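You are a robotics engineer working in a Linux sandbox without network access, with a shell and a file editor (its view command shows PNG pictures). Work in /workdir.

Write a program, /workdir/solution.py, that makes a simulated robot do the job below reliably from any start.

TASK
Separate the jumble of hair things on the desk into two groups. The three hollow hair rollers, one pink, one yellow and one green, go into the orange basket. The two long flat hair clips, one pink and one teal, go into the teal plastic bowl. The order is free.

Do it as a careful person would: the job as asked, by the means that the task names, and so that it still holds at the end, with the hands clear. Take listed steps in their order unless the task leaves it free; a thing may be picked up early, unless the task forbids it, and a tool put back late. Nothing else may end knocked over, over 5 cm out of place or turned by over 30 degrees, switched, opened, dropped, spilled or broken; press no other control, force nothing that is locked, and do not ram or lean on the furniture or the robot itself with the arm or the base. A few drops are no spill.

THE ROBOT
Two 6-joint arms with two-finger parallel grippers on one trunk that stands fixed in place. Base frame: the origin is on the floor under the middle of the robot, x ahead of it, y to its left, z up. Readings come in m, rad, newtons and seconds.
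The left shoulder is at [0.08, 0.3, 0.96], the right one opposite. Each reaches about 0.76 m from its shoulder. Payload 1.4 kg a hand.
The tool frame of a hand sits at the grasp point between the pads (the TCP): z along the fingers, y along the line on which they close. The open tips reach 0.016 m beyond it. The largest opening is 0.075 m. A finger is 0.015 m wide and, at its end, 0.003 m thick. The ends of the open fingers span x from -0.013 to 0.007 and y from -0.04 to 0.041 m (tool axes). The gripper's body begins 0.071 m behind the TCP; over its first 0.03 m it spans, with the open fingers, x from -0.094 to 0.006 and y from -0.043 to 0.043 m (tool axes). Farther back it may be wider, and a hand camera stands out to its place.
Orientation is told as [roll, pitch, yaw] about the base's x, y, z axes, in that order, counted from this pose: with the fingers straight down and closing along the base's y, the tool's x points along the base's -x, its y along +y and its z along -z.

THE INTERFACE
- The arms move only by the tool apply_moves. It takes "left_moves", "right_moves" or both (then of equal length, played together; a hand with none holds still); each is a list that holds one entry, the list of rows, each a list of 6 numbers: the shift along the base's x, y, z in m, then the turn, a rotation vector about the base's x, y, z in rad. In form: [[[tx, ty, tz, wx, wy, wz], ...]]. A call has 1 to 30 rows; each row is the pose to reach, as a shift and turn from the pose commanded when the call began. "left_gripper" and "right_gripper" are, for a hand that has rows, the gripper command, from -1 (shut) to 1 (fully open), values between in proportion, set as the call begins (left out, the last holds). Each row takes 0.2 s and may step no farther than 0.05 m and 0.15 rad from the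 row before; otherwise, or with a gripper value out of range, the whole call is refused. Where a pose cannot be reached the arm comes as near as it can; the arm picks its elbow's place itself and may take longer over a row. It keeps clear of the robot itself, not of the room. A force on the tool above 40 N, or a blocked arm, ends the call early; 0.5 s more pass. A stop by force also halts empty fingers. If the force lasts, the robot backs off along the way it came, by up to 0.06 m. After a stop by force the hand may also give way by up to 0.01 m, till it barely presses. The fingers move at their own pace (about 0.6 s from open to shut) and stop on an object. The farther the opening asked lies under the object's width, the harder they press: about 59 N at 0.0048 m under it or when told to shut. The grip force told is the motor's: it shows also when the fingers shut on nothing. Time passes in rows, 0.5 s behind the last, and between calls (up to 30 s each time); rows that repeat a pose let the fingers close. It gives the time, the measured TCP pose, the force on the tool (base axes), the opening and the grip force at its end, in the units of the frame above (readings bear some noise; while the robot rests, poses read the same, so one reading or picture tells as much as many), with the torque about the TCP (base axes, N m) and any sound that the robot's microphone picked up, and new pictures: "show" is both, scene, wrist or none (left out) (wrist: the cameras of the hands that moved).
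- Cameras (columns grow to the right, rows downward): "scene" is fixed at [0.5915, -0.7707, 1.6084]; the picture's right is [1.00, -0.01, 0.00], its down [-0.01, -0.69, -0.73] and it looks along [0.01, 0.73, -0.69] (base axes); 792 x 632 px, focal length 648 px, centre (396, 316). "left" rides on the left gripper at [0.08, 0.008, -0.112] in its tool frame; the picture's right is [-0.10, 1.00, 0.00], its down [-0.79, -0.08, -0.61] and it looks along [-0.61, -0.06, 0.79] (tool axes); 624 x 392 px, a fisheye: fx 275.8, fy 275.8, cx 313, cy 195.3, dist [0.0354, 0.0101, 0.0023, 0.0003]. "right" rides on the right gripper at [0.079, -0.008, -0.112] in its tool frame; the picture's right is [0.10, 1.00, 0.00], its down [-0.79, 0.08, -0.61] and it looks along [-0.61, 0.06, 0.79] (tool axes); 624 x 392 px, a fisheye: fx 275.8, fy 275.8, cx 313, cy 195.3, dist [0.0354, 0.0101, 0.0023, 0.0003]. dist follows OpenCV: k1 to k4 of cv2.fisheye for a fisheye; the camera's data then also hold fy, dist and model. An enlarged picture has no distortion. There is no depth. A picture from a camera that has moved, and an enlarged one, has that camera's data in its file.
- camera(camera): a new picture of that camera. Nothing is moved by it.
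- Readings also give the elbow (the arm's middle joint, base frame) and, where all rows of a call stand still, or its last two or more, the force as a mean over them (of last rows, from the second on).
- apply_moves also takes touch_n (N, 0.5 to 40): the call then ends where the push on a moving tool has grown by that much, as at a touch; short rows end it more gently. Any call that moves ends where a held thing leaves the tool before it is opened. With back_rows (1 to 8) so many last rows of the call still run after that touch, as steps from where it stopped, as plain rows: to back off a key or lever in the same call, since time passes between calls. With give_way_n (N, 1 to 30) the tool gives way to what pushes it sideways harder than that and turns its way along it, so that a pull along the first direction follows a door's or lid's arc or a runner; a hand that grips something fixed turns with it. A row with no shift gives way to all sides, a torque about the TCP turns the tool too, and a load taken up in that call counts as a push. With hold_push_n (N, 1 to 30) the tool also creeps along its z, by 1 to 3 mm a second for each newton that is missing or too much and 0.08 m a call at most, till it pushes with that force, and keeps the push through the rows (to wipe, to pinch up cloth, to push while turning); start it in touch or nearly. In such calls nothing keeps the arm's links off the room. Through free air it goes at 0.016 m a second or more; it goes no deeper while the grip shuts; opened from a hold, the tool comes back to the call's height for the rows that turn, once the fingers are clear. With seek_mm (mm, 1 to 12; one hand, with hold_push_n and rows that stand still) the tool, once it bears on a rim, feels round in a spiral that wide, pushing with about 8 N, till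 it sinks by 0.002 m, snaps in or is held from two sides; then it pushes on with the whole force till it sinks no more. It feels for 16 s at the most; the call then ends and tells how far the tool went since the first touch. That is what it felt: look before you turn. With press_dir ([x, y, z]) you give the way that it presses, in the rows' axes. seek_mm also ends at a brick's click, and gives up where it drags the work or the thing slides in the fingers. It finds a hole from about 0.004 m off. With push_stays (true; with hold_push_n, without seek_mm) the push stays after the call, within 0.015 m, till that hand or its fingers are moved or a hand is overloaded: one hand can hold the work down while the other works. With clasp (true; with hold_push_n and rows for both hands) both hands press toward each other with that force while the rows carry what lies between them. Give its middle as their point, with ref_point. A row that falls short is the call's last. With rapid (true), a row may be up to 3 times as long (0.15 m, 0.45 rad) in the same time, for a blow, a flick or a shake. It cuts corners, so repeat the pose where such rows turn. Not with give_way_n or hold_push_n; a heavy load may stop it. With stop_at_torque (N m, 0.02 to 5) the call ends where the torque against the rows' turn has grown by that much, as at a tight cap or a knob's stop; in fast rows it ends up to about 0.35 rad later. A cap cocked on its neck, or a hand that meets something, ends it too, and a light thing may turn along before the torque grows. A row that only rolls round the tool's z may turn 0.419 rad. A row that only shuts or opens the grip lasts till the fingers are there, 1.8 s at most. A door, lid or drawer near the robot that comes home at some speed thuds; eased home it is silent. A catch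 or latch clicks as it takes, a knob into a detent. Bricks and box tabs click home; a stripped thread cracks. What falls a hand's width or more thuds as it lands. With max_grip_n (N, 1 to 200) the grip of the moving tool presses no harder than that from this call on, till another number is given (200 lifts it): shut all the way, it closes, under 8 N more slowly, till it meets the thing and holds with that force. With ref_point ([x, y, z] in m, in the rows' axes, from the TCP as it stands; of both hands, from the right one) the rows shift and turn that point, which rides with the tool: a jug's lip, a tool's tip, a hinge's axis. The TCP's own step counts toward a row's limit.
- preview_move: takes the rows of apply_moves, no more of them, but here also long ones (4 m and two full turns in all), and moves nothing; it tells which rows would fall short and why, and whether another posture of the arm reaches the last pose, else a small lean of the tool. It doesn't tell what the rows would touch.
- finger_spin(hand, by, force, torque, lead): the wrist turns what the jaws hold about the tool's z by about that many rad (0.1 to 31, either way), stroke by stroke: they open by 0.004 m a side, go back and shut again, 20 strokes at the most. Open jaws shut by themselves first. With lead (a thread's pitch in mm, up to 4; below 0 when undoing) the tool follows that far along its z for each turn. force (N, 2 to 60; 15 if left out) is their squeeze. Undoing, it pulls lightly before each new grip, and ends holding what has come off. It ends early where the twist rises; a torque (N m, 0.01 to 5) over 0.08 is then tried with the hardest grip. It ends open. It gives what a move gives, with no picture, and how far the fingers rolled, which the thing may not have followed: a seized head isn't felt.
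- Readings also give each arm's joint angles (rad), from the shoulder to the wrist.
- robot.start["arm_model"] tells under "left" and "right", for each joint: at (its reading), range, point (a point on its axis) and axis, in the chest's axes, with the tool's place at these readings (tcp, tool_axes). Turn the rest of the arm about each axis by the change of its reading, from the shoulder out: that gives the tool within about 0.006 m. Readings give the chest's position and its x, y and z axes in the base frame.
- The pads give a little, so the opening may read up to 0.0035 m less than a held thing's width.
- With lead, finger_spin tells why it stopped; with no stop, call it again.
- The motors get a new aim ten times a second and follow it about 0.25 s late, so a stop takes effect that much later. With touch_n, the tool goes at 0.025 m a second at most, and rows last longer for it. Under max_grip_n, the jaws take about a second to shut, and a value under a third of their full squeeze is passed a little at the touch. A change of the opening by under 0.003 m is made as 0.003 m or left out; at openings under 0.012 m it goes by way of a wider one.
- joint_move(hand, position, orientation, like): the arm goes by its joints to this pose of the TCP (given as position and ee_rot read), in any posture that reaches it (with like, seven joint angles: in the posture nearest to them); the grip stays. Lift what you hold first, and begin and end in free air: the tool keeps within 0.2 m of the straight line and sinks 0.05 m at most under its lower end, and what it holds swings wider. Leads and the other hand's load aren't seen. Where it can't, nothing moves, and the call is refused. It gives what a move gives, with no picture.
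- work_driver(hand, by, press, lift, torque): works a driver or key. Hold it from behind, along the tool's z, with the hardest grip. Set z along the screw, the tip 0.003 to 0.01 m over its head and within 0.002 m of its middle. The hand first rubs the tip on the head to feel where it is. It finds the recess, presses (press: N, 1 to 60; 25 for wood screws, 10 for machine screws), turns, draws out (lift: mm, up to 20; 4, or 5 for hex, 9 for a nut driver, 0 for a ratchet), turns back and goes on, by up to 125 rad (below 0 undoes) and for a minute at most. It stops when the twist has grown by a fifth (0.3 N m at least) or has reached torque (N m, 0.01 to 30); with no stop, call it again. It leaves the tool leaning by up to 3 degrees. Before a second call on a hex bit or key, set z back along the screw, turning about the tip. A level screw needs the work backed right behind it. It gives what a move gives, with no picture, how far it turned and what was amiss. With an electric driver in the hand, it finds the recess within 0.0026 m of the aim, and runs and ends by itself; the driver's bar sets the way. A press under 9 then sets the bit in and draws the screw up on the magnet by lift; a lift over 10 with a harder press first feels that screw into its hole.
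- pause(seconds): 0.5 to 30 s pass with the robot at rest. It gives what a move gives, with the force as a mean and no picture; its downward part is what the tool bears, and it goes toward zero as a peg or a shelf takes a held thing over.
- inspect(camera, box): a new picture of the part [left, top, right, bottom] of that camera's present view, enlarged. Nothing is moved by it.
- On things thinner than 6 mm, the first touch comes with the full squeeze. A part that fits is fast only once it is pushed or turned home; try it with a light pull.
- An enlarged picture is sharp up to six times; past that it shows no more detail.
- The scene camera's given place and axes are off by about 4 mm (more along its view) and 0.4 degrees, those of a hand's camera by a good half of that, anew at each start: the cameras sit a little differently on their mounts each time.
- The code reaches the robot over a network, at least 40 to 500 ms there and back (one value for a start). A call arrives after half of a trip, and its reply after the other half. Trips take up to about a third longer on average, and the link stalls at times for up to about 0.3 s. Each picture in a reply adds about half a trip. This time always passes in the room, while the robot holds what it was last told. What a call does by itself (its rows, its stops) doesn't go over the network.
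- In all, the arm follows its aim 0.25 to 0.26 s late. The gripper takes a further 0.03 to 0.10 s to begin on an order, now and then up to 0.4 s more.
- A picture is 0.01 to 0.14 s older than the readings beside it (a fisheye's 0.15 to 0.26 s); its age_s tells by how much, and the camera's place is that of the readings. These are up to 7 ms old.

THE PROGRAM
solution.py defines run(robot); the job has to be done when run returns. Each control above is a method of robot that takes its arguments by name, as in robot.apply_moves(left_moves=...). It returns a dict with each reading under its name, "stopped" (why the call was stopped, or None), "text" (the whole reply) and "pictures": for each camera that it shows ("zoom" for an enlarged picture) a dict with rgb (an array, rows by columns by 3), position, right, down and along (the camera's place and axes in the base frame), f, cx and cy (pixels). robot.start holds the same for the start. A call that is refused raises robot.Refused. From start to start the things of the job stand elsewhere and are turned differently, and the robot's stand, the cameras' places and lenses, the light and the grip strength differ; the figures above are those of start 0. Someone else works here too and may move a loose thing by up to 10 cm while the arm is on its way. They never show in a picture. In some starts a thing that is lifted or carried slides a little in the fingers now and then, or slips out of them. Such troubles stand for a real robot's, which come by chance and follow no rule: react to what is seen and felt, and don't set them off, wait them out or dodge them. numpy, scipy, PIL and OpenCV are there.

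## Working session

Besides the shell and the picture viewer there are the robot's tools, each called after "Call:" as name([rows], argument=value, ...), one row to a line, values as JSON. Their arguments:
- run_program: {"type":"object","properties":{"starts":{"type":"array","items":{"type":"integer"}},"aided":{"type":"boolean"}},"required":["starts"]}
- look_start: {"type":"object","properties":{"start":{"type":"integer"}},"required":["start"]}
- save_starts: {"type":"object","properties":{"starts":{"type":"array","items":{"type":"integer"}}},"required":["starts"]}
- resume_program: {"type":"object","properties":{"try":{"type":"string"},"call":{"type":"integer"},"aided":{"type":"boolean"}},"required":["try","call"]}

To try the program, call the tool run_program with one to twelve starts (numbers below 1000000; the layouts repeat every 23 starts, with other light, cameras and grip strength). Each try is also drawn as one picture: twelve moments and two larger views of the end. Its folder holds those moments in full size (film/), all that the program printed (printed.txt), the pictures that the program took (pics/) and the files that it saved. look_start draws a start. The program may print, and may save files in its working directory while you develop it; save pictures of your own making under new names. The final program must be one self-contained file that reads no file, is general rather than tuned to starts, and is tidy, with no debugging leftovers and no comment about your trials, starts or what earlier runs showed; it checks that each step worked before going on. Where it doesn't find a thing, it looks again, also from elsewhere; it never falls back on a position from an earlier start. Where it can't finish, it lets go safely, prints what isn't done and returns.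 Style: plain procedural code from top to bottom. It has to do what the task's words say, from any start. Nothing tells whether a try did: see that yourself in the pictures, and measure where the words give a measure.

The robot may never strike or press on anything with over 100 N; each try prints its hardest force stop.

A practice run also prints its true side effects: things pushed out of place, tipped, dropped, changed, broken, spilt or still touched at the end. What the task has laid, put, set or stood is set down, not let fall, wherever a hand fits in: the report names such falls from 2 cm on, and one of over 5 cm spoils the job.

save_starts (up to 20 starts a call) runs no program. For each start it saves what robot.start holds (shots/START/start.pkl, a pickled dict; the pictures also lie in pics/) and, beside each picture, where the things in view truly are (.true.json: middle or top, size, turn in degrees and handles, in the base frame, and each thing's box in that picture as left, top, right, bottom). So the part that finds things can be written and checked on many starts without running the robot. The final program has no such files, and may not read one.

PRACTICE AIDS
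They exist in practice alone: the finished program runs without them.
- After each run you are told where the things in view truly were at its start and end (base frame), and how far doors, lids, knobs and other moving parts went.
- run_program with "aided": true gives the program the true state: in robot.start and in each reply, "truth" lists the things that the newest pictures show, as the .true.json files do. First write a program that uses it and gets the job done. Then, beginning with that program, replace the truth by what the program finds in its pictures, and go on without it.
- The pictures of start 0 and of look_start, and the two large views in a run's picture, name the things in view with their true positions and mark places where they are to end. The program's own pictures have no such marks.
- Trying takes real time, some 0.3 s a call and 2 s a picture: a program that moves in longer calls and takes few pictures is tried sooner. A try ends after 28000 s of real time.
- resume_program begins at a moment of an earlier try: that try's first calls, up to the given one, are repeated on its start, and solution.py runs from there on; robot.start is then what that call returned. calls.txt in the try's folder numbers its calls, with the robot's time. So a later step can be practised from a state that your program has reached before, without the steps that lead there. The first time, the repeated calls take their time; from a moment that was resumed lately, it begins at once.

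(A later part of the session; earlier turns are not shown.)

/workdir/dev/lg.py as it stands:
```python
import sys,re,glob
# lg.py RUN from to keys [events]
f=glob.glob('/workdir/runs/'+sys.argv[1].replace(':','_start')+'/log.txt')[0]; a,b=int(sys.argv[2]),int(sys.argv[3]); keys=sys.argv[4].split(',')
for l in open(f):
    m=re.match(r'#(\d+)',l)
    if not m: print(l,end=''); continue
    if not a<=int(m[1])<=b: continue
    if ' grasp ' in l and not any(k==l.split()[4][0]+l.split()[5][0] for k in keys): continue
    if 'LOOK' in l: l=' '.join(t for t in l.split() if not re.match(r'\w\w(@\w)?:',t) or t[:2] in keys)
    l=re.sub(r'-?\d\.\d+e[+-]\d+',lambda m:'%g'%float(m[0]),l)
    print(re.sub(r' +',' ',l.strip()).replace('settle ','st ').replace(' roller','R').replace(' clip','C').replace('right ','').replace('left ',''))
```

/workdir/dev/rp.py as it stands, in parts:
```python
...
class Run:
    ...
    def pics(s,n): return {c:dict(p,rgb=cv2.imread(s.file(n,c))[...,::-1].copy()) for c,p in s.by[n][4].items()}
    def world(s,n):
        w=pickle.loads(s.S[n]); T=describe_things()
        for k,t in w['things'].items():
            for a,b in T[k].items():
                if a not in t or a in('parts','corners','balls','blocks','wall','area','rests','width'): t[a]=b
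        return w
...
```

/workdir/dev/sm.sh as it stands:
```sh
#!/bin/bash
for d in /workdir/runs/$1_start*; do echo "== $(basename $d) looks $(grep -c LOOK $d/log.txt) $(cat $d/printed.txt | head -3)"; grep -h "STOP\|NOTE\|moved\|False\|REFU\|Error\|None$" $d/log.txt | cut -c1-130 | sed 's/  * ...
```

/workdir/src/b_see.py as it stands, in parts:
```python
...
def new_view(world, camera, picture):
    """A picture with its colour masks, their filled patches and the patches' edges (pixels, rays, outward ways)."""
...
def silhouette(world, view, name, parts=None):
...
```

View /workdir/runs/012_start73/film.png

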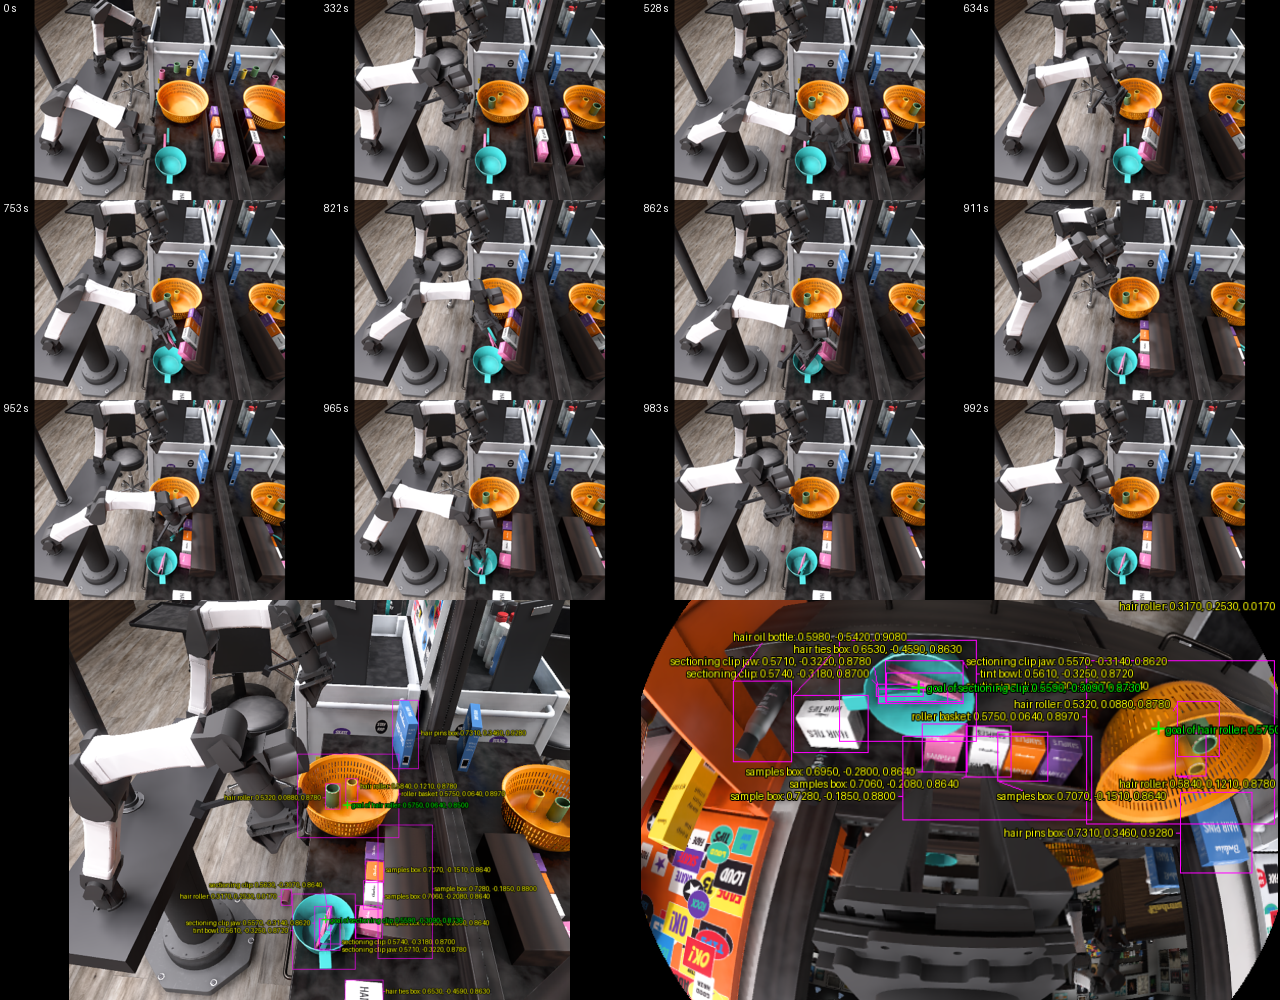

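```bash
cd /workdir && python3 dev/lg.py 012:73 0 104 pr | grep -v "path\|release\|grasp left\|clip \|gap \|settle left" | cut -c1-170 | head -70
```

```text
#0 0s LOOK s 1.9 pr:2,-22,0 CHANGED ['basket', 'bowl', 'pin box', 'pinkR', 'greenR', 'yellowR', 'pinkC', 'tealC']
#2 7s LOOK srl 7.3 pr:3,-21,0[1.8/2.2]
#2 7s grasp pinkR 0.01 gap66 [0.001 0.001 0.66 0.599 0.017 0.001]
#2 7s grasp pinkR 0.01 gap66 [0. 0.001 0.66 0.598 0.017 0.001]
#5 28s LOOK sl 4.7 pr:3,-21,0[1.9/2.2]
#5 28s grasp pinkR 0.01 gap66 [0. 0.001 0.66 0.598 0.017 0.001]
#6 34s st True tol4.0 at [0.477 0.284 0.912] miss [ 0.8 -0. 2.1] 0.3deg F [1.4, -0.6, 2.9]
#7 35s LOOK sl 4.3 pr:3,-21,0[1.1/1.8]
#7 35s grasp pinkR 0.01 gap66 [0. 0.001 0.66 0.598 0.017 0.001]
#8 41s st True tol3.0 at [0.483 0.284 0.889] miss [ 0.2 0.7 -0.1] 0.1deg F [0.6, -0.5, 1.4]
#10 46s NOTE test drop of pinkR [0.472 0.284 0.91 ]
#11 47s NOTE heard thud
#12 50s NOTE heard thud
#13 51s LOOK sl 4.0 pr:NONE
#13 51s PICK pinkR False
#15 58s LOOK srl 9.8 pr:NONE
#18 73s LOOK srl 4.8 pr:NONE
#21 84s LOOK srl 8.1 pr:NONE
#25 109s LOOK sl 5.0 pr:500,-461,844/t90(90)[1.1/1.8] CHANGED ['pinkR']
#26 115s LOOK sl 4.6 pr:500,-461,844/t90(90)[0.8/1.4]
#28 123s LOOK sl 3.1 pr:500,-461,844/t90(90)[0.8/1.4]
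#30 129s LOOK sl 2.6 pr:500,-462,844/t90(90)[0.8/1.4]
#31 134s st True tol4.0 at [0.567 0.374 0.912] miss [ 0.2 1.3 -0. ] 0.3deg F [0.4, 0.1, 1.3]
#32 135s LOOK sl 2.6 pr:500,-462,844/t90(90)[0.8/1.4]
#33 139s st True tol3.0 at [0.573 0.376 0.889] miss [0.6 2.3 0.3] 0.3deg F [2.1, 2.3, 2.2]
#36 145s LOOK sl 2.7 pr:500,-462,844/t90(90)[0.8/1.4]
#36 145s PICK greenR True
#38 151s LOOK sl 3.0 pr:500,-462,844/t90(90)[0.8/1.4]
#40 158s LOOK sl 3.1 pr:499,-462,844/t90(90)[0.8/1.4]
#42 164s LOOK sl 3.3 pr:500,-462,844/t90(90)[0.8/1.4]
#44 171s LOOK sl 4.4 pr:499,-462,844/t90(90)[0.8/1.4]
#46 178s st True tol4.0 at [0.572 0.039 0.919] miss [-1.3 -0.6 -1.9] 0.4deg F [-9.4, 4.4, -1.6]
#47 179s LOOK sl 3.3 pr:499,-462,844/t90(90)[0.8/1.4]
#50 186s st True tol3.0 at [0.58 0.037 0.9 ] miss [ 0.6 0.4 -2.3] 0.4deg F [4.7, -1.8, 0.4]
#52 189s PLACE greenR goal
#52 189s grasp pinkR 0.58 gap66 [ 0.058 -1.095 0.24 0.25 0. 0.001]
#55 203s LOOK sl 4.1 pr:499,-462,844/t90(90)[0.8/1.4]
#57 211s LOOK sl 2.7 pr:499,-462,844/t90(90)[0.8/1.4]
#59 217s LOOK sl 2.6 pr:499,-462,844/t90(90)[0.8/1.4]
#61 222s st True tol4.0 at [0.647 0.346 0.913] miss [ 0.9 0.2 -3.2] 0.2deg F [6.1, 0.9, 1.6]
#62 223s LOOK sl 2.1 pr:499,-462,844/t90(90)[0.8/1.4]
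#64 228s st True tol3.0 at [0.654 0.348 0.89 ] miss [-0.9 0.4 -2.5] 0.3deg F [-2.1, -0.6, 0.4]
#67 234s LOOK sl 2.0 pr:499,-462,844/t90(90)[0.8/1.4]
#67 234s PICK yellowR True
#69 240s LOOK sl 2.6 pr:499,-462,844/t90(90)[0.8/1.4]
#71 246s LOOK sl 2.5 pr:499,-462,844/t90(90)[0.8/1.4]
#73 252s LOOK sl 2.7 pr:499,-462,844/t90(90)[0.8/1.4]
#75 258s st True tol4.0 at [0.614 0.076 0.912] miss [-0.1 -0.4 -3.9] 0.5deg F [4.4, -0.5, 2.5]
#76 259s LOOK sl 2.8 pr:499,-462,844/t90(90)[0.8/1.4]
#77 263s st True tol3.0 at [0.617 0.073 0.892] miss [-0.3 0.1 1.2] 0.2deg F [4.0, -0.6, 1.4]
#79 266s PLACE yellowR goal
#79 266s grasp pinkR 0.58 gap66 [ 0.107 -1.093 0.241 0.25 0. 0.001]
#80 276s grasp pinkR 0.58 gap66 [ 0.202 -1.093 0.241 0.25 -0. 0.001]
#83 282s LOOK sr 3.6 pr:499,-462,844/t90(90)[0.3/1.9]
#83 282s grasp pinkR 0.58 gap66 [ 0.2 -1.094 0.241 0.25 -0. 0.001]
#85 289s LOOK sr 1.5 pr:498,-462,844/t90(90)[0.3/1.9]
#85 289s grasp pinkR 0.59 gap66 [ 0.202 -1.093 0.241 0.25 -0. 0.001]
#87 295s LOOK sr 2.5 pr:499,-462,844/t90(90)[0.3/1.9]
#87 295s grasp pinkR 0.63 gap66 [ 0.199 -1.095 0.241 0.25 -0. 0.001]
#89 301s st False tol4.0 at [ 0.777 -0.224 0.898] miss [-13.6 -2.6 2.2] 1.7deg F [3.9, 0.9, 5.5]
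#91 304s LOOK sr 2.1 pr:499,-463,844/t90(90)[0.0/1.8]
#91 304s grasp pinkR 0.61 gap66 [ 0.073 -1.1 0.239 0.25 0. 0.001]
#94 311s st False tol4.0 at [ 0.775 -0.225 0.898] miss [-10.4 -2.3 2.3] 2.7deg F [0.9, 0.8, 8.2]
#96 314s LOOK sr 2.3 pr:499,-463,844/t90(90)[0.0/1.8]
#96 314s grasp pinkR 0.61 gap66 [ 0.462 -1.1 0.249 0.25 0. 0. ]
#99 321s st False tol4.0 at [ 0.775 -0.225 0.898] miss [-10.1 -1.9 2.4] 2.8deg F [0.0, 1.4, 7.3]
#101 324s LOOK sr 2.0 pr:499,-463,844/t90(90)[0.0/1.8]
#101 324s PICK pinkR False
#103 332s LOOK srl 7.6 pr:514,-461,844/t90(90)[-0.0/1.9] CHANGED ['pinkR']
#104 341s LOOK srl 5.5 pr:514,-461,844/t90(90)[0.3/1.9]
```

```bash
cd /workdir && python3 dev/lg.py 012:79 62 95 yr | grep -v "clip " | cut -c1-170 | head -50; python3 dev/lg.py 012:58 66 90 yr | grep -v "clip " | cut -c1-170 | head -40;  python3 dev/lg.py 012:83 48 110 gr | grep -v "clip \|path" | cut -c1-170 | head -70
```

```text
#62 194s st True tol3.0 at [0.657 0.193 0.89 ] miss [ 0.3 2.4 -1.3] 0.5deg F [-1.7, 1.5, 0.9]
#63 197s gap 0.0 -> 27.6 16.0
#65 200s LOOK sl 1.9 yr@H:9,-8,-1/t1(1)
#65 200s PICK yellowR True
#65 200s release yellowR 0.89 [-0.141 -0.197 0.716 0.444 -0.051 -0.028 0.011]
#65 200s path risk 0.00
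#66 205s NOTE test drop of yellowR [0.629 0.131 1.012]
#67 206s NOTE heard thud
#69 210s LOOK sl 1.9 yr:3,-6,1/t90(90)[0.7/1.0] CHANGED ['yellowR']
#70 214s LOOK sl 1.9 yr:3,-6,1/t90(90)[0.6/0.7]
#70 214s PLACE yellowR desk
#70 214s path risk 0.00
#72 220s LOOK srl 5.2 yr:3,-7,1/t89(90)[0.6/0.9]
#72 220s grasp yellowR 0.70 gap46 [-0.098 0.124 0.889 0.303 -0.006 0. ]
#72 220s grasp yellowR 0.70 gap46 [-0.614 0.127 0.892 0.29 -0.006 0. ]
#73 234s gap 46.0 -> 45.8 0.1
#73 234s path risk 0.00
#75 237s LOOK sl 2.5 yr:6,-9,1/t89(90)[0.2/0.9]
#75 237s grasp yellowR 0.78 gap46 [-0.617 0.129 0.897 0.289 -0.006 0. ]
#75 237s path risk 0.00
#77 243s LOOK sl 1.8 yr:6,-9,0/t88(90)[0.2/0.9]
#77 243s grasp yellowR 0.84 gap46 [-0.618 0.133 0.901 0.289 -0.006 0. ]
#77 243s path risk 0.00
#79 248s LOOK sl 1.9 yr:NONE CHANGED ['yellowR']
#79 248s PICK yellowR False
#79 248s path risk 0.00
#81 254s LOOK srl 4.3 yr:8,-8,1/t90(90)[-0.2/0.3] CHANGED ['yellowR']
#82 260s LOOK srl 4.4 yr:8,-9,1/t90(90)[0.6/0.9]
#82 260s grasp yellowR 0.75 gap46 [ 0.482 0.14 0.895 0.338 -0.007 -0. ]
#82 260s grasp yellowR 0.76 gap46 [-1.62 0.139 0.894 0.348 -0.007 -0. ]
#82 260s path risk 0.00
#84 275s LOOK sl 2.3 yr:8,-10,1/t89(90)[0.4/0.9]
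#84 275s grasp yellowR 0.80 gap46 [-1.618 0.139 0.897 0.348 -0.007 -0. ]
#84 275s path risk 0.00
#86 280s LOOK sl 2.7 yr:8,-10,0/t89(90)[0.2/0.9]
#86 280s grasp yellowR 0.82 gap46 [-1.619 0.146 0.899 0.347 -0.007 -0. ]
#86 280s path risk 0.00
#88 286s LOOK sl 2.2 yr:7,-10,0/t88(90)[-0.1/0.3]
#88 286s grasp yellowR 0.76 gap46 [-1.614 0.143 0.899 0.347 -0.007 -0. ]
#89 290s st True tol4.0 at [0.696 0.142 0.881] miss [2.8 1. 2.6] 0.5deg F [-13.8, 3.2, -0.7]
#90 291s LOOK sl 2.1 yr:NONE CHANGED ['yellowR']
#91 295s PICK yellowR False
#91 295s path risk 0.00
#93 300s LOOK srl 4.5 yr:3,-8,1/t90(90)[-0.3/0.3] CHANGED ['yellowR']
#94 306s LOOK srl 4.5 yr:3,-9,1/t90(90)[0.4/0.9]
#94 306s grasp yellowR 0.67 gap46 [-0.531 0.109 0.887 0.363 0.006 0.001]
#94 306s grasp yellowR 0.67 gap46 [-0.628 0.108 0.886 0.334 0.006 -0.001]
#94 306s path risk 0.00
#67 200s LOOK sl 1.6 yr@H:-4,-3,0/t1(2)
#67 200s PICK yellowR True
#67 200s release yellowR 0.45 [-1.075 0.146 0.655 0.364 0.007 0.052 0.004]
#67 200s path risk 0.00
#69 206s LOOK sl 1.6 yr@H:-5,-5,2/t5(6)
#69 206s release yellowR 0.47 [-1.076 0.145 0.657 0.364 0.007 0.052 0.004]
#69 206s path risk 0.00
#70 210s NOTE test drop of yellowR [0.61 0.075 1.027]
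#73 214s LOOK sl 2.0 yr:NONE
#73 214s PLACE yellowR None
#73 214s path risk 0.00
#75 220s LOOK srl 5.2 yr:-206,223,-20/t90(0)[1.1/1.4] CHANGED ['yellowR']
#76 227s LOOK srl 5.4 yr:-206,223,-20/t90(0)[0.7/1.0]
#76 227s grasp yellowR 0.25 gap46 [-0.093 0.357 0.112 0.43 -0. 0.001]
#76 227s grasp yellowR 0.25 gap46 [ 0.038 0.357 0.112 0.43 -0. 0.001]
#77 241s gap 46.0 -> 47.1 0.0
#77 241s path risk 0.00
#79 244s LOOK sr 2.9 yr:-214,255,-20/t90(0)[-0.1/0.6] CHANGED ['yellowR']
#80 248s LOOK sr 2.9 yr:-214,255,-20/t90(0)[0.4/1.0]
#80 248s grasp yellowR 0.50 gap46 [ 0.033 0.382 0.105 0.429 -0. 0.001]
#80 248s path risk 0.00
#82 254s LOOK sr 2.7 yr:NONE CHANGED ['yellowR']
#82 254s PICK yellowR False
#82 254s path risk 0.00
#84 260s LOOK srl 4.8 yr:NONE
#84 260s path risk 0.00
#85 267s path risk 0.00
#87 270s LOOK srl 2.8 yr:NONE
#87 270s path risk 0.00
#88 275s path risk 0.00
#90 278s LOOK srl 5.7 yr:NONE
#90 278s path risk 0.00
#48 140s LOOK sl 1.6 gr@H:-4,-3,2/t3(1)
#48 140s PICK greenR True
#48 140s release greenR 0.59 [-0.568 0.034 0.813 0.494 -0.038 0.027 0.007]
#49 145s NOTE test drop of greenR [0.654 0.131 0.998]
#50 146s NOTE heard thud
#52 151s LOOK sl 1.8 gr:NONE
#52 151s PLACE greenR None
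#54 157s LOOK srl 5.5 gr:-6,-1,1/t90(90)[0.9/1.1] CHANGED ['greenR']
#55 164s LOOK srl 5.5 gr:-5,-2,1/t90(90)[2.3/3.3]
#55 164s grasp greenR 0.38 gap70 [-0.202 -0.725 0.447 0.357 0.001 0.001]
#55 164s grasp greenR 0.38 gap70 [-0.118 -0.724 0.444 0.334 0.001 0.001]
#56 179s gap 70.0 -> 70.1 0.0
#58 182s LOOK sl 2.1 gr:-5,-1,1/t89(90)[1.6/2.3]
#58 182s grasp greenR 0.40 gap70 [-0.123 -0.724 0.45 0.334 0.001 0.001]
#60 187s LOOK sl 2.2 gr:-5,-1,0/t89(90)[1.6/2.3]
#60 187s grasp greenR 0.40 gap70 [-0.123 -0.719 0.456 0.334 0.001 0.001]
#62 193s LOOK sl 2.3 gr:-5,-1,0/t90(90)[1.6/2.3]
#62 193s grasp greenR 0.40 gap70 [-0.124 -0.719 0.461 0.334 0.001 0.001]
#63 197s st True tol4.0 at [0.705 0.281 0.901] miss [ 0.8 0.4 -0.1] 0.3deg F [-15.6, -1.1, -0.6]
#64 198s LOOK sl 2.2 gr:-5,-1,0/t90(90)[1.6/2.2]
#64 198s grasp greenR 0.40 gap70 [-0.128 -0.721 0.466 0.334 0.001 0.001]
#65 202s st True tol3.0 at [0.718 0.283 0.88 ] miss [ 0.9 -1.3 2.3] 0.7deg F [-15.8, -1.3, -0.3]
#66 205s truth moved greenR [14. -6. 2.]
#66 205s gap 0.0 -> 29.1 14.6
#68 209s LOOK sl 1.7 gr@H:-8,-2,1/t89(90)
#68 209s PICK greenR True
#68 209s release greenR 0.63 [-0.642 0.266 0.775 0.47 -0.006 0.045 0.004]
#70 215s LOOK sl 1.5 gr@H:-9,-1,2/t80(102)
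#70 215s release greenR 0.64 [-0.663 0.267 0.774 0.47 -0.007 0.045 0.004]
#72 220s LOOK sl 1.1 gr@H:-9,0,1/t70(112)
#72 220s release greenR 0.64 [-0.663 0.267 0.775 0.47 -0.006 0.045 0.004]
#73 223s STOPPED stopped in row 1 (hand): the held thing the tool; the commanded pose is now the measured one
#73 223s NOTE heard thud
#74 224s LOOK sl 1.9 gr:-10,2,2/t90(90)[1.6/2.2] CHANGED ['greenR']
#75 227s LOOK sl 1.9 gr:-10,2,2/t90(90)[0.7/0.8]
#75 227s PLACE greenR desk
#77 233s LOOK srl 5.8 gr:-9,2,2/t90(90)[0.9/1.1]
#77 233s grasp greenR 0.62 gap70 [ 0.462 0.019 0.895 0.42 0.005 -0.001]
#78 249s gap 60.0 -> 60.1 0.1
#80 252s LOOK sl 2.0 gr:-8,2,2/t90(90)[0.9/1.0]
#82 257s LOOK sl 1.5 gr:-9,2,2/t90(90)[0.9/1.0]
#83 260s st True tol4.0 at [0.562 0.329 0.912] miss [0.2 0.4 1.5] 0.2deg F [0.5, -0.9, 2.7]
#84 261s LOOK sl 1.6 gr:-9,2,2/t90(90)[0.8/1.0]
#85 265s st True tol3.0 at [0.568 0.329 0.889] miss [ 1.7 0.4 -0.1] 0.3deg F [0.2, -0.4, 2.4]
#86 268s gap 0.0 -> 28.5 16.5
#88 271s LOOK sl 1.1 gr:-9,2,2/t90(90)[0.8/1.0]
#88 271s PICK yellowR True
#88 271s release yellowR 0.61 [-0.542 0.013 0.792 0.437 -0.038 0.023 0.007]
#90 277s LOOK sl 0.9 gr:-8,2,2/t90(90)[0.9/1.0]
#90 277s release yellowR 0.63 [-0.542 0.012 0.793 0.438 -0.039 0.023 0.007]
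#92 281s LOOK sl 1.6 gr:-8,2,1/t90(90)[1.0/1.1]
#92 281s release yellowR 0.72 [-0.554 0.013 0.793 0.438 -0.04 0.024 0.007]
#94 286s LOOK sl 2.3 gr:-8,2,1/t90(90)[0.2/0.3]
#94 286s release yellowR 0.69 [-0.558 0.013 0.789 0.438 -0.041 0.024 0.007]
#96 292s LOOK sl 2.4 gr:-6,1,1/t90(90)[1.1/1.5]
#96 292s release yellowR 0.67 [-0.561 0.014 0.787 0.438 -0.041 0.024 0.007]
#97 296s st True tol4.0 at [ 0.584 -0.029 0.911] miss [-0.2 -0. 2.3] 0.6deg F [1.9, -0.2, 1.8]
#98 297s LOOK sl 2.5 gr:-4,1,1/t90(90)[1.0/1.5]
#98 297s release yellowR 0.63 [-0.559 0.017 0.78 0.438 -0.042 0.025 0.007]
#99 301s st True tol3.0 at [ 0.591 -0.033 0.893] miss [-1.2 0.9 -1.2] 0.7deg F [-2.9, 2.4, 0.5]
#100 302s gap 42.0 -> 42.2 0.1
#101 304s PLACE yellowR goal
#101 304s grasp greenR 0.70 gap56 [-0.797 0.088 0.894 0.547 0.006 -0.002]
#101 304s grasp greenR 0.70 gap56 [-0.198 0.088 0.893 0.437 0.006 -0.002]
#102 314s gap 56.0 -> 56.4 0.1
#104 317s LOOK sl 2.5 gr:-5,1,1/t90(90)[0.4/0.4]
#104 317s grasp greenR 0.69 gap56 [-0.197 0.086 0.894 0.438 0.006 -0.002]
#106 323s LOOK sl 1.8 gr:-7,1,1/t90(90)[0.4/0.4]
#106 323s grasp greenR 0.69 gap56 [-0.205 0.076 0.895 0.437 0.006 -0.002]
#108 328s LOOK sl 1.3 gr:-6,1,1/t90(90)[0.9/1.0]
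```

```bash
cd /workdir && grep -c "settle [a-z]* False" runs/00[89]*/log.txt runs/01*/log.txt | grep -v ":0"; python3 dev/rp.py 012:79 3 0.75 pre yellow_roller 72l 77l 79l 79s 88l 90l
```

```text
runs/010_start20/log.txt:1
runs/010_start21/log.txt:2
runs/011_start41/log.txt:1
runs/012_start73/log.txt:10
runs/012_start97/log.txt:2
```

View /workdir/dev/m1.png

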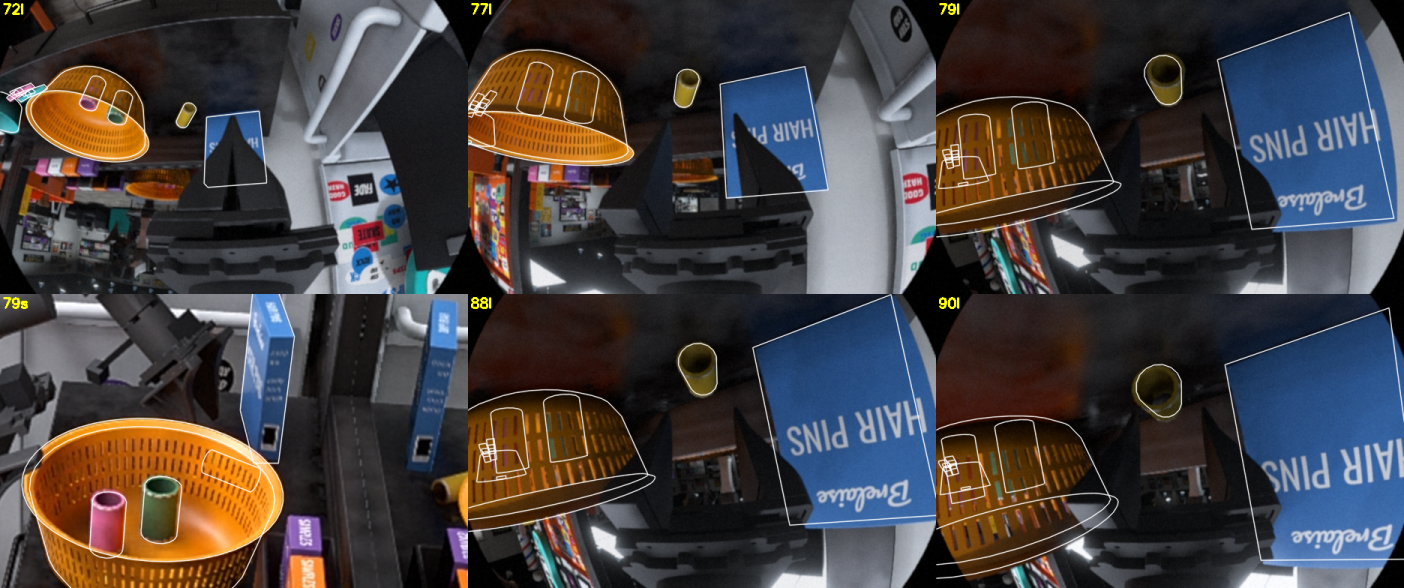

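```bash
cd /workdir/dev && cat > t_y.py <<'E'
from rp import *
r=Run('012:79')
for n in (77,79,88,90):
    w=r.world(n); P=r.pics(n); v=new_view(w,'left',P['left']); m=silhouette(w,v,'yellow roller')
    sm=cv2.GaussianBlur(P['left']['rgb'].astype(np.float32)/255,(0,0),0.7); h,s,val=cv2.split(cv2.cvtColor(sm,cv2.COLOR_RGB2HSV))
    q=[10,30,50,70,90]
    print(n,'hue',np.percentile(h[m],q).round(0),'sat',np.percentile(s[m],q).round(2),'chroma',np.percentile((s*val)[m],q).round(2))
    b=silhouette(w,v,'basket')&(s*val>0.06)&(s*val<0.22)
    print('  basket dark: hue',np.percentile(h[b],[10,50,90,98]).round(0),'sat',np.percentile(s[b],q).round(2))
E
python3 t_y.py; cd ..; grep -h "settle [a-z]* False" runs/010*/log.txt runs/011*/log.txt runs/012_start97/log.txt; echo; grep -o "yr:[^ ]*\[-\?0\.[0-3]/[^]]*\]" runs/00[89]*/log.txt runs/010*/log.txt | sed 's/.*start//; s/.log.txt.*\[/ [/' | awk '{split($2,a,"[][/]"); if (a[3]>0.5) print}' | tr '\n' ';'; cat dev/replay.py; cat dev/ev.py
```

```text
77 hue [44. 45. 46. 48. 48.] sat [0.43 0.67 0.74 0.77 0.81] chroma [0.14 0.2  0.24 0.4  0.48]
  basket dark: hue [ 27.  31.  44. 174.] sat [0.42 0.81 0.9  0.94 0.97]
79 hue [33. 44. 46. 47. 48.] sat [0.5  0.72 0.76 0.8  0.92] chroma [0.03 0.1  0.15 0.19 0.32]
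  basket dark: hue [22. 29. 33. 84.] sat [0.59 0.78 0.88 0.94 0.98]
88 hue [38. 44. 46. 47. 49.] sat [0.53 0.72 0.76 0.79 0.91] chroma [0.05 0.13 0.17 0.21 0.3 ]
  basket dark: hue [21. 28. 32. 54.] sat [0.64 0.8  0.9  0.94 0.97]
90 hue [35. 43. 45. 47. 50.] sat [0.31 0.69 0.76 0.8  0.88] chroma [0.03 0.07 0.11 0.14 0.17]
  basket dark: hue [ 18.  28.  33. 219.] sat [0.48 0.77 0.88 0.94 0.98]
#124 332s settle right False tol1.5 at [ 0.581 -0.188  0.863] miss [ 0.3 -0.3  1.8] 0.3deg F [-4.5, -1.7, 1.6]
#103 293s settle right False tol1.5 at [ 0.556 -0.109  0.864] miss [0.1 0.5 3.9] 0.5deg F [-0.6, 0.2, 6.8]
#138 370s settle right False tol1.5 at [ 0.572 -0.058  0.865] miss [ 0.9 -0.6  3.1] 0.3deg F [-9.5, -5.1, 3.5]
#62 202s settle left False tol3.0 at [0.589 0.25  0.865] miss [-0.8 -1.   4.3] 0.2deg F [2.8, -0.1, 5.2]
#86 217s settle right False tol4.0 at [0.548 0.252 0.914] miss [-6.2 -4.5 10.6] 1.7deg F [-1.3, -1.1, 0.5]
#108 246s settle right False tol3.0 at [0.556 0.264 0.897] miss [-25.5 -39.6 -20.4] 2.5deg F [8.1, 8.3, -1.0]

10 [0.3/0.8];9 [0.3/0.6];16 [0.2/0.7];18 [0.2/1.5];18 [0.2/1.5];20 [0.2/1.3];from rp import *
# replay.py RUN [from to]: run absorb from each look's snapshot and tell of changes and large errors
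import multiprocessing as mp
def one(a):
    d,lo,hi=a; r=Run(d); out=[]
    for n in r.looks:
        if not lo<=n<=hi or n not in r.S: continue
        w=r.world(n); ch=absorb(w,r.pics(n))
        if ch:
            s=rep(w,r.truth(n)).split(' ')
            out.append('%s #%d '%(d,n)+' '.join(x.split('[')[0] for x in s if x[:2] in [devlog.short(c) for c in ch]+['BA']))
    return out
if __name__=='__main__':
    lo,hi=int(sys.argv[1]),int(sys.argv[2])
    with mp.Pool(2) as p:
        for o in p.imap(one,[(d,lo,hi) for d in sys.argv[3:]]): print('\n'.join(o),flush=True)
from rp import *
# ev.py RUN name where 84s ...
r=Run(sys.argv[1]); name=sys.argv[2].replace('_',' '); ims=[]
for a in sys.argv[4:]:
    n,c=int(a[:-1]),CAM[a[-1]]; P=r.pics(n); w=r.world(n); k=2 if c=='scene' else 1
    V=[new_view(w,cc,p) for cc,p in P.items()]; fit_outlines(w,V); v=[x for x in V if x['camera']==c][0]
    ch=evidence(w,[v],name,sys.argv[3])[0]
    if w['things'][name]['where']: p,R=thing_pose(w,name); print(a,support(w,[v],[ch],name,p[None],R[None]))
    e=dict(P[c],rgb=np.repeat(((ch+1)*100).astype(np.uint8)[...,None],3,2))
    for pic in (P[c],e):
        im=overlay(w,c,pic,k)
        if c=='scene': im=crop_at(im,w,c,P[c],name if w['things'][name]['where'] else 'basket',scale=2)
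        cv2.putText(im,a,(3,18),0,0.6,(0,255,255),2); ims.append(im)
mont(ims,'/workdir/dev/m1.png',4 if len(ims)>2 else 2,0.65 if len(ims)>2 else 1)
```

```bash
cd /workdir && python3 dev/lg.py 012:97 50 135 pr,gr | grep -v "clip \|yellowR" | cut -c1-170 | head -90; grep CHANGED runs/012_start97/log.txt | sed 's/ .*CHANGED//' | tr '\n' ' '; grep NOTE runs/012_start97/log.txt
```

```text
#52 160s LOOK sr 3.1 pr@G:0,5,-3/t90(90)[0.8/1.1] gr@G:0,34,-1[0.2/0.9]
#52 160s path risk 0.01
#54 167s LOOK sr 2.5 pr@G:0,5,-3/t90(90)[0.8/1.1] gr@G:0,34,-1[0.2/0.9]
#54 167s path risk 0.01
#56 172s LOOK sr 1.6 pr@G:0,5,-3/t90(90)[0.9/1.1] gr@G:0,34,-1[0.1/0.9]
#56 172s path risk 0.05
#58 178s LOOK sr 1.6 pr@G:0,5,-3/t90(90)[0.5/0.8] gr@G:0,34,-1[0.2/0.8]
#58 178s path risk 0.06
#60 184s LOOK sr 1.5 pr@G:0,5,-3/t90(90)[0.5/0.8] gr@G:0,34,-1[0.2/0.8]
#60 184s path risk 0.35
#62 190s LOOK sr 1.4 pr@G:0,5,-3/t90(90)[0.5/0.8] gr@G:0,34,-1[0.2/0.8]
#70 198s NOTE hand out of reach, approached as far as the arm can row 1 (row 1: the arm is stretched; short by 0.01 m and 0.017 rad)
#72 200s st True tol4.0 at [0.544 0.255 0.913] miss [-5.6 -7.4 -3.7] 0.3deg F [0.9, 1.6, 0.1]
#73 201s LOOK sr 1.0 pr@G:0,5,-3/t90(90)[0.5/0.8] gr@G:0,34,-1[0.2/0.8]
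#74 203s NOTE hand out of reach, approached as far as the arm can row 1 (row 1: the arm is stretched; short by 0.007 m and 0.0 rad)
#74 203s path risk 0.35
#86 217s st False tol4.0 at [0.548 0.252 0.914] miss [-6.2 -4.5 10.6] 1.7deg F [-1.3, -1.1, 0.5]
#87 218s NOTE hand out of reach, approached as far as the arm can row 1 (row 1: the arm is stretched; short by 0.013 m and 0.0 rad)
#88 219s LOOK sr 1.4 pr@G:0,5,-3/t90(90)[0.6/0.8] gr@G:0,34,-1[0.2/0.8]
#89 224s gap 46.0 -> 47.9 0.0
#89 224s path risk 0.03
#91 227s LOOK sr 1.5 pr@G:0,5,-3/t90(90)[0.5/0.8] gr@G:0,34,-1[0.2/0.8]
#99 236s st True tol4.0 at [0.545 0.251 0.914] miss [-2.5 -2.9 -1.6] 0.2deg F [-1.8, -1.8, 0.9]
#100 237s LOOK sr 1.4 pr@G:0,5,-3/t90(90)[0.6/0.8] gr@G:0,34,-1[0.2/0.8]
#108 246s st False tol3.0 at [0.556 0.264 0.897] miss [-25.5 -39.6 -20.4] 2.5deg F [8.1, 8.3, -1.0]
#109 249s gap 0.0 -> 0.0 0.0
#110 250s gap 46.0 -> 45.7 0.2
#112 253s LOOK sr 1.4 pr@G:0,5,-3/t90(90)[0.6/0.8] gr@G:0,34,-1[0.2/0.8]
#112 253s path risk 0.00
#114 260s LOOK srl 5.9 pr@G:0,5,-3/t90(90)[0.8/1.1] gr@G:0,34,-1[0.0/1.0]
#115 275s gap 60.0 -> 59.8 0.0
#115 275s path risk 0.00
#117 277s LOOK sl 2.4 pr@G:0,5,-3/t90(90)[0.6/0.8] gr@G:0,34,-1[0.1/0.8]
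#117 277s path risk 0.00
#119 282s LOOK sl 2.0 pr@G:0,5,-3/t90(90)[0.6/0.8] gr@G:0,34,-1[0.2/0.8]
#120 286s st True tol4.0 at [0.55 0.266 0.912] miss [0.9 0.6 0.3] 0.2deg F [2.4, 0.5, 2.2]
#121 286s LOOK sl 1.8 pr@G:0,5,-3/t90(90)[0.6/0.8] gr@G:0,34,-1[0.2/0.8]
#122 289s st True tol3.0 at [0.556 0.266 0.889] miss [-0.8 -0.6 0.6] 0.3deg F [-2.7, 1.5, 0.9]
#123 293s gap 0.0 -> 29.2 16.6
#125 295s LOOK sl 1.4 pr@G:0,5,-3/t90(90)[0.6/0.8] gr@G:0,34,-1[0.2/0.8]
#125 295s path risk 0.00
#127 301s LOOK sl 0.8 pr@G:0,5,-3/t90(90)[0.6/0.8] gr@G:0,34,-1[0.1/0.8]
#127 301s path risk 0.00
#129 305s LOOK sl 1.8 pr@G:0,5,-3/t90(90)[0.5/0.7] gr@G:0,34,-1[0.2/0.8]
#129 305s path risk 0.00
#131 310s LOOK sl 1.8 pr@G:0,5,-3/t90(90)[1.4/1.7] gr@G:0,34,-1[0.1/0.9]
#131 310s path risk 0.00
#133 314s LOOK sl 1.7 pr@G:0,5,-3/t90(90)[0.6/0.8] gr@G:2,36,-3/t0(3)[-0.1/0.2]
#134 318s truth moved greenR [ 0. 14. -13.]
#0 ['basket', 'bowl', 'pin box', 'pink roller', 'green roller', 'yellow roller', 'pink clip', 'teal clip'] #16 ['yellow roller'] #31 ['yellow roller'] #44 ['yellow roller'] #47 ['pink roller'] #51 ['yellow roller'] #76 ['pin box', 'yellow roller'] #160 ['pink clip', 'teal clip'] #163 ['pink clip'] #44 131s NOTE test drop of pink roller [0.563 0.026 1.026]
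#70 198s NOTE right hand out of reach, approached as far as the arm can row 1 (row 1: the arm is stretched; short by 0.01 m and 0.017 rad)
#74 203s NOTE right hand out of reach, approached as far as the arm can row 1 (row 1: the arm is stretched; short by 0.007 m and 0.0 rad)
#87 218s NOTE right hand out of reach, approached as far as the arm can row 1 (row 1: the arm is stretched; short by 0.013 m and 0.0 rad)
#157 366s NOTE test drop of pink clip [ 0.552 -0.247  0.884]
```

```bash
cd /workdir && python3 dev/lg.py 012:97 0 56 yr | grep "LOOK\|yellowR" | cut -c1-150 | head -60; python3 dev/rp.py 012:97 3 0.75 ov yellow_roller 16s 16l 31s 31l 44s 44l
```

```text
#0 0s LOOK s 1.6 yr:-4,5,0 CHANGED ['basket', 'bowl', 'pin box', 'pinkR', 'greenR', 'yellowR', 'pinkC', 'tealC']
#2 7s LOOK srl 5.1 yr:-3,3,0[2.0/2.9]
#2 7s grasp yellowR 0.01 gap60 [-0.061 0.001 0.659 0.601 0.017 0.001]
#5 26s LOOK sl 2.2 yr:-3,3,0[1.3/1.9]
#8 31s LOOK sl 3.8 yr:-3,3,-1[1.1/1.7]
#12 42s LOOK sl 4.2 yr:-2,4,-1[1.1/1.5]
#14 50s LOOK sl 2.6 yr:-2,3,-1[1.1/1.5]
#16 56s LOOK sl 1.4 yr:-112,-66,0[0.0/0.0] CHANGED ['yellowR']
#17 58s LOOK sl 1.3 yr:-112,-66,0[0.3/0.4]
#19 62s LOOK sl 1.6 yr:-112,-66,0[0.3/0.4]
#21 66s LOOK sl 3.0 yr:-112,-66,0[0.1/0.1]
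#23 72s LOOK sl 1.7 yr:-112,-66,0[0.3/0.4]
#26 78s grasp yellowR 1.00 gap46 [ 0.029 -0.015 1.109 0.356 0.015 -0.005]
#29 91s LOOK sl 2.3 yr:-112,-66,0[0.3/0.4]
#31 96s LOOK sl 3.4 yr:-3,3,0[0.2/0.5] CHANGED ['yellowR']
#32 100s LOOK sl 2.1 yr:-2,3,0[1.6/2.3]
#35 106s LOOK sl 3.8 yr:0,2,0[1.1/2.2]
#40 118s LOOK sl 3.5 yr:0,3,0[1.5/2.2]
#42 125s LOOK sl 2.7 yr:-1,4,0[0.3/0.6]
#44 131s LOOK sl 1.6 yr:-113,-60,0[0.0/0.0] CHANGED ['yellowR']
#47 139s LOOK sl 2.9 yr:-113,-60,0[0.3/0.4] CHANGED ['pinkR']
#47 139s grasp yellowR 0.92 gap60 [ 0.067 -0.031 1.106 0.405 0.017 -0.002]
#48 150s grasp yellowR 0.20 gap60 [ 1.492 -0.001 0.935 0.399 0.017 0.001]
#51 156s LOOK sr 3.4 yr:-2,7,0[-0.5/0.5] CHANGED ['yellowR']
#52 160s LOOK sr 3.1 yr:-2,7,0[1.5/2.3]
#52 160s grasp yellowR 8.30 gap60 [ 1.033 -0.276 1.3 0.479 0.023 -0.008]
#54 167s LOOK sr 2.5 yr:-2,7,0[1.0/1.7]
#54 167s grasp yellowR 8.17 gap60 [ 1.028 -0.277 1.298 0.48 0.023 -0.008]
#56 172s LOOK sr 1.6 yr:-2,8,0[1.4/2.2]
#56 172s grasp yellowR 13.01 gap60 [ 0.943 0.002 1.22 0.31 0.023 -0.008]
16s ['yellow roller'] BA:0,5,0[1.4/1.5] BO:2,9,-1/1[0.8/1.2] PB:-3,4,-1/-1[9.3/11.5] pr:-2,2,1[1.2/1.4] gr@H:1,1,2/t7(14) yr:-112,-66,0[1.1/1.5] pc:3,8,0/1[1.6/1.9] tc:3,8,1/-0[0.7/0.9]
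16l ['yellow roller'] BA:0,5,0[1.4/1.5] BO:2,9,-1/1[0.8/1.2] PB:-3,4,-1/-1[9.3/11.5] pr:-2,2,1[1.2/1.4] gr@H:1,1,2/t7(14) yr:-112,-66,0[1.1/1.5] pc:3,8,0/1[1.6/1.9] tc:3,8,1/-0[0.7/0.9]
31s ['yellow roller'] BA:-1,6,-1[1.4/1.5] BO:1,9,-1/1[0.8/1.2] PB:-4,2,-1/-1[9.9/13.0] pr:-2,2,1[0.6/0.7] gr@G:-2,7,-1[0.6/1.0] yr:-3,3,0[0.3/0.4] pc:2,8,1/0[1.2/1.5] tc:2,8,1/0[0.7/0.9]
31l ['yellow roller'] BA:-1,6,-1[1.4/1.5] BO:1,9,-1/1[0.8/1.2] PB:-4,2,-1/-1[9.9/13.0] pr:-2,2,1[0.6/0.7] gr@G:-2,7,-1[0.6/1.0] yr:-3,3,0[0.3/0.4] pc:2,8,1/0[1.2/1.5] tc:2,8,1/0[0.7/0.9]
44s ['yellow roller'] BA:-1,5,-1[1.4/1.5] BO:1,9,-1/1[0.8/1.2] PB:-4,5,-1/-1[9.7/12.1] pr@H:1,0,-1/t11(13) gr@G:-2,7,-1[0.5/0.9] yr:-113,-60,0[0.3/0.6] pc:2,8,1/-0[1.2/1.5] tc:2,8,1/-0[0.7/0.9]
44l ['yellow roller'] BA:-1,5,-1[1.4/1.5] BO:1,9,-1/1[0.8/1.2] PB:-4,5,-1/-1[9.7/12.1] pr@H:1,0,-1/t11(13) gr@G:-2,7,-1[0.5/0.9] yr:-113,-60,0[0.3/0.6] pc:2,8,1/-0[1.2/1.5] tc:2,8,1/-0[0.7/0.9]
```

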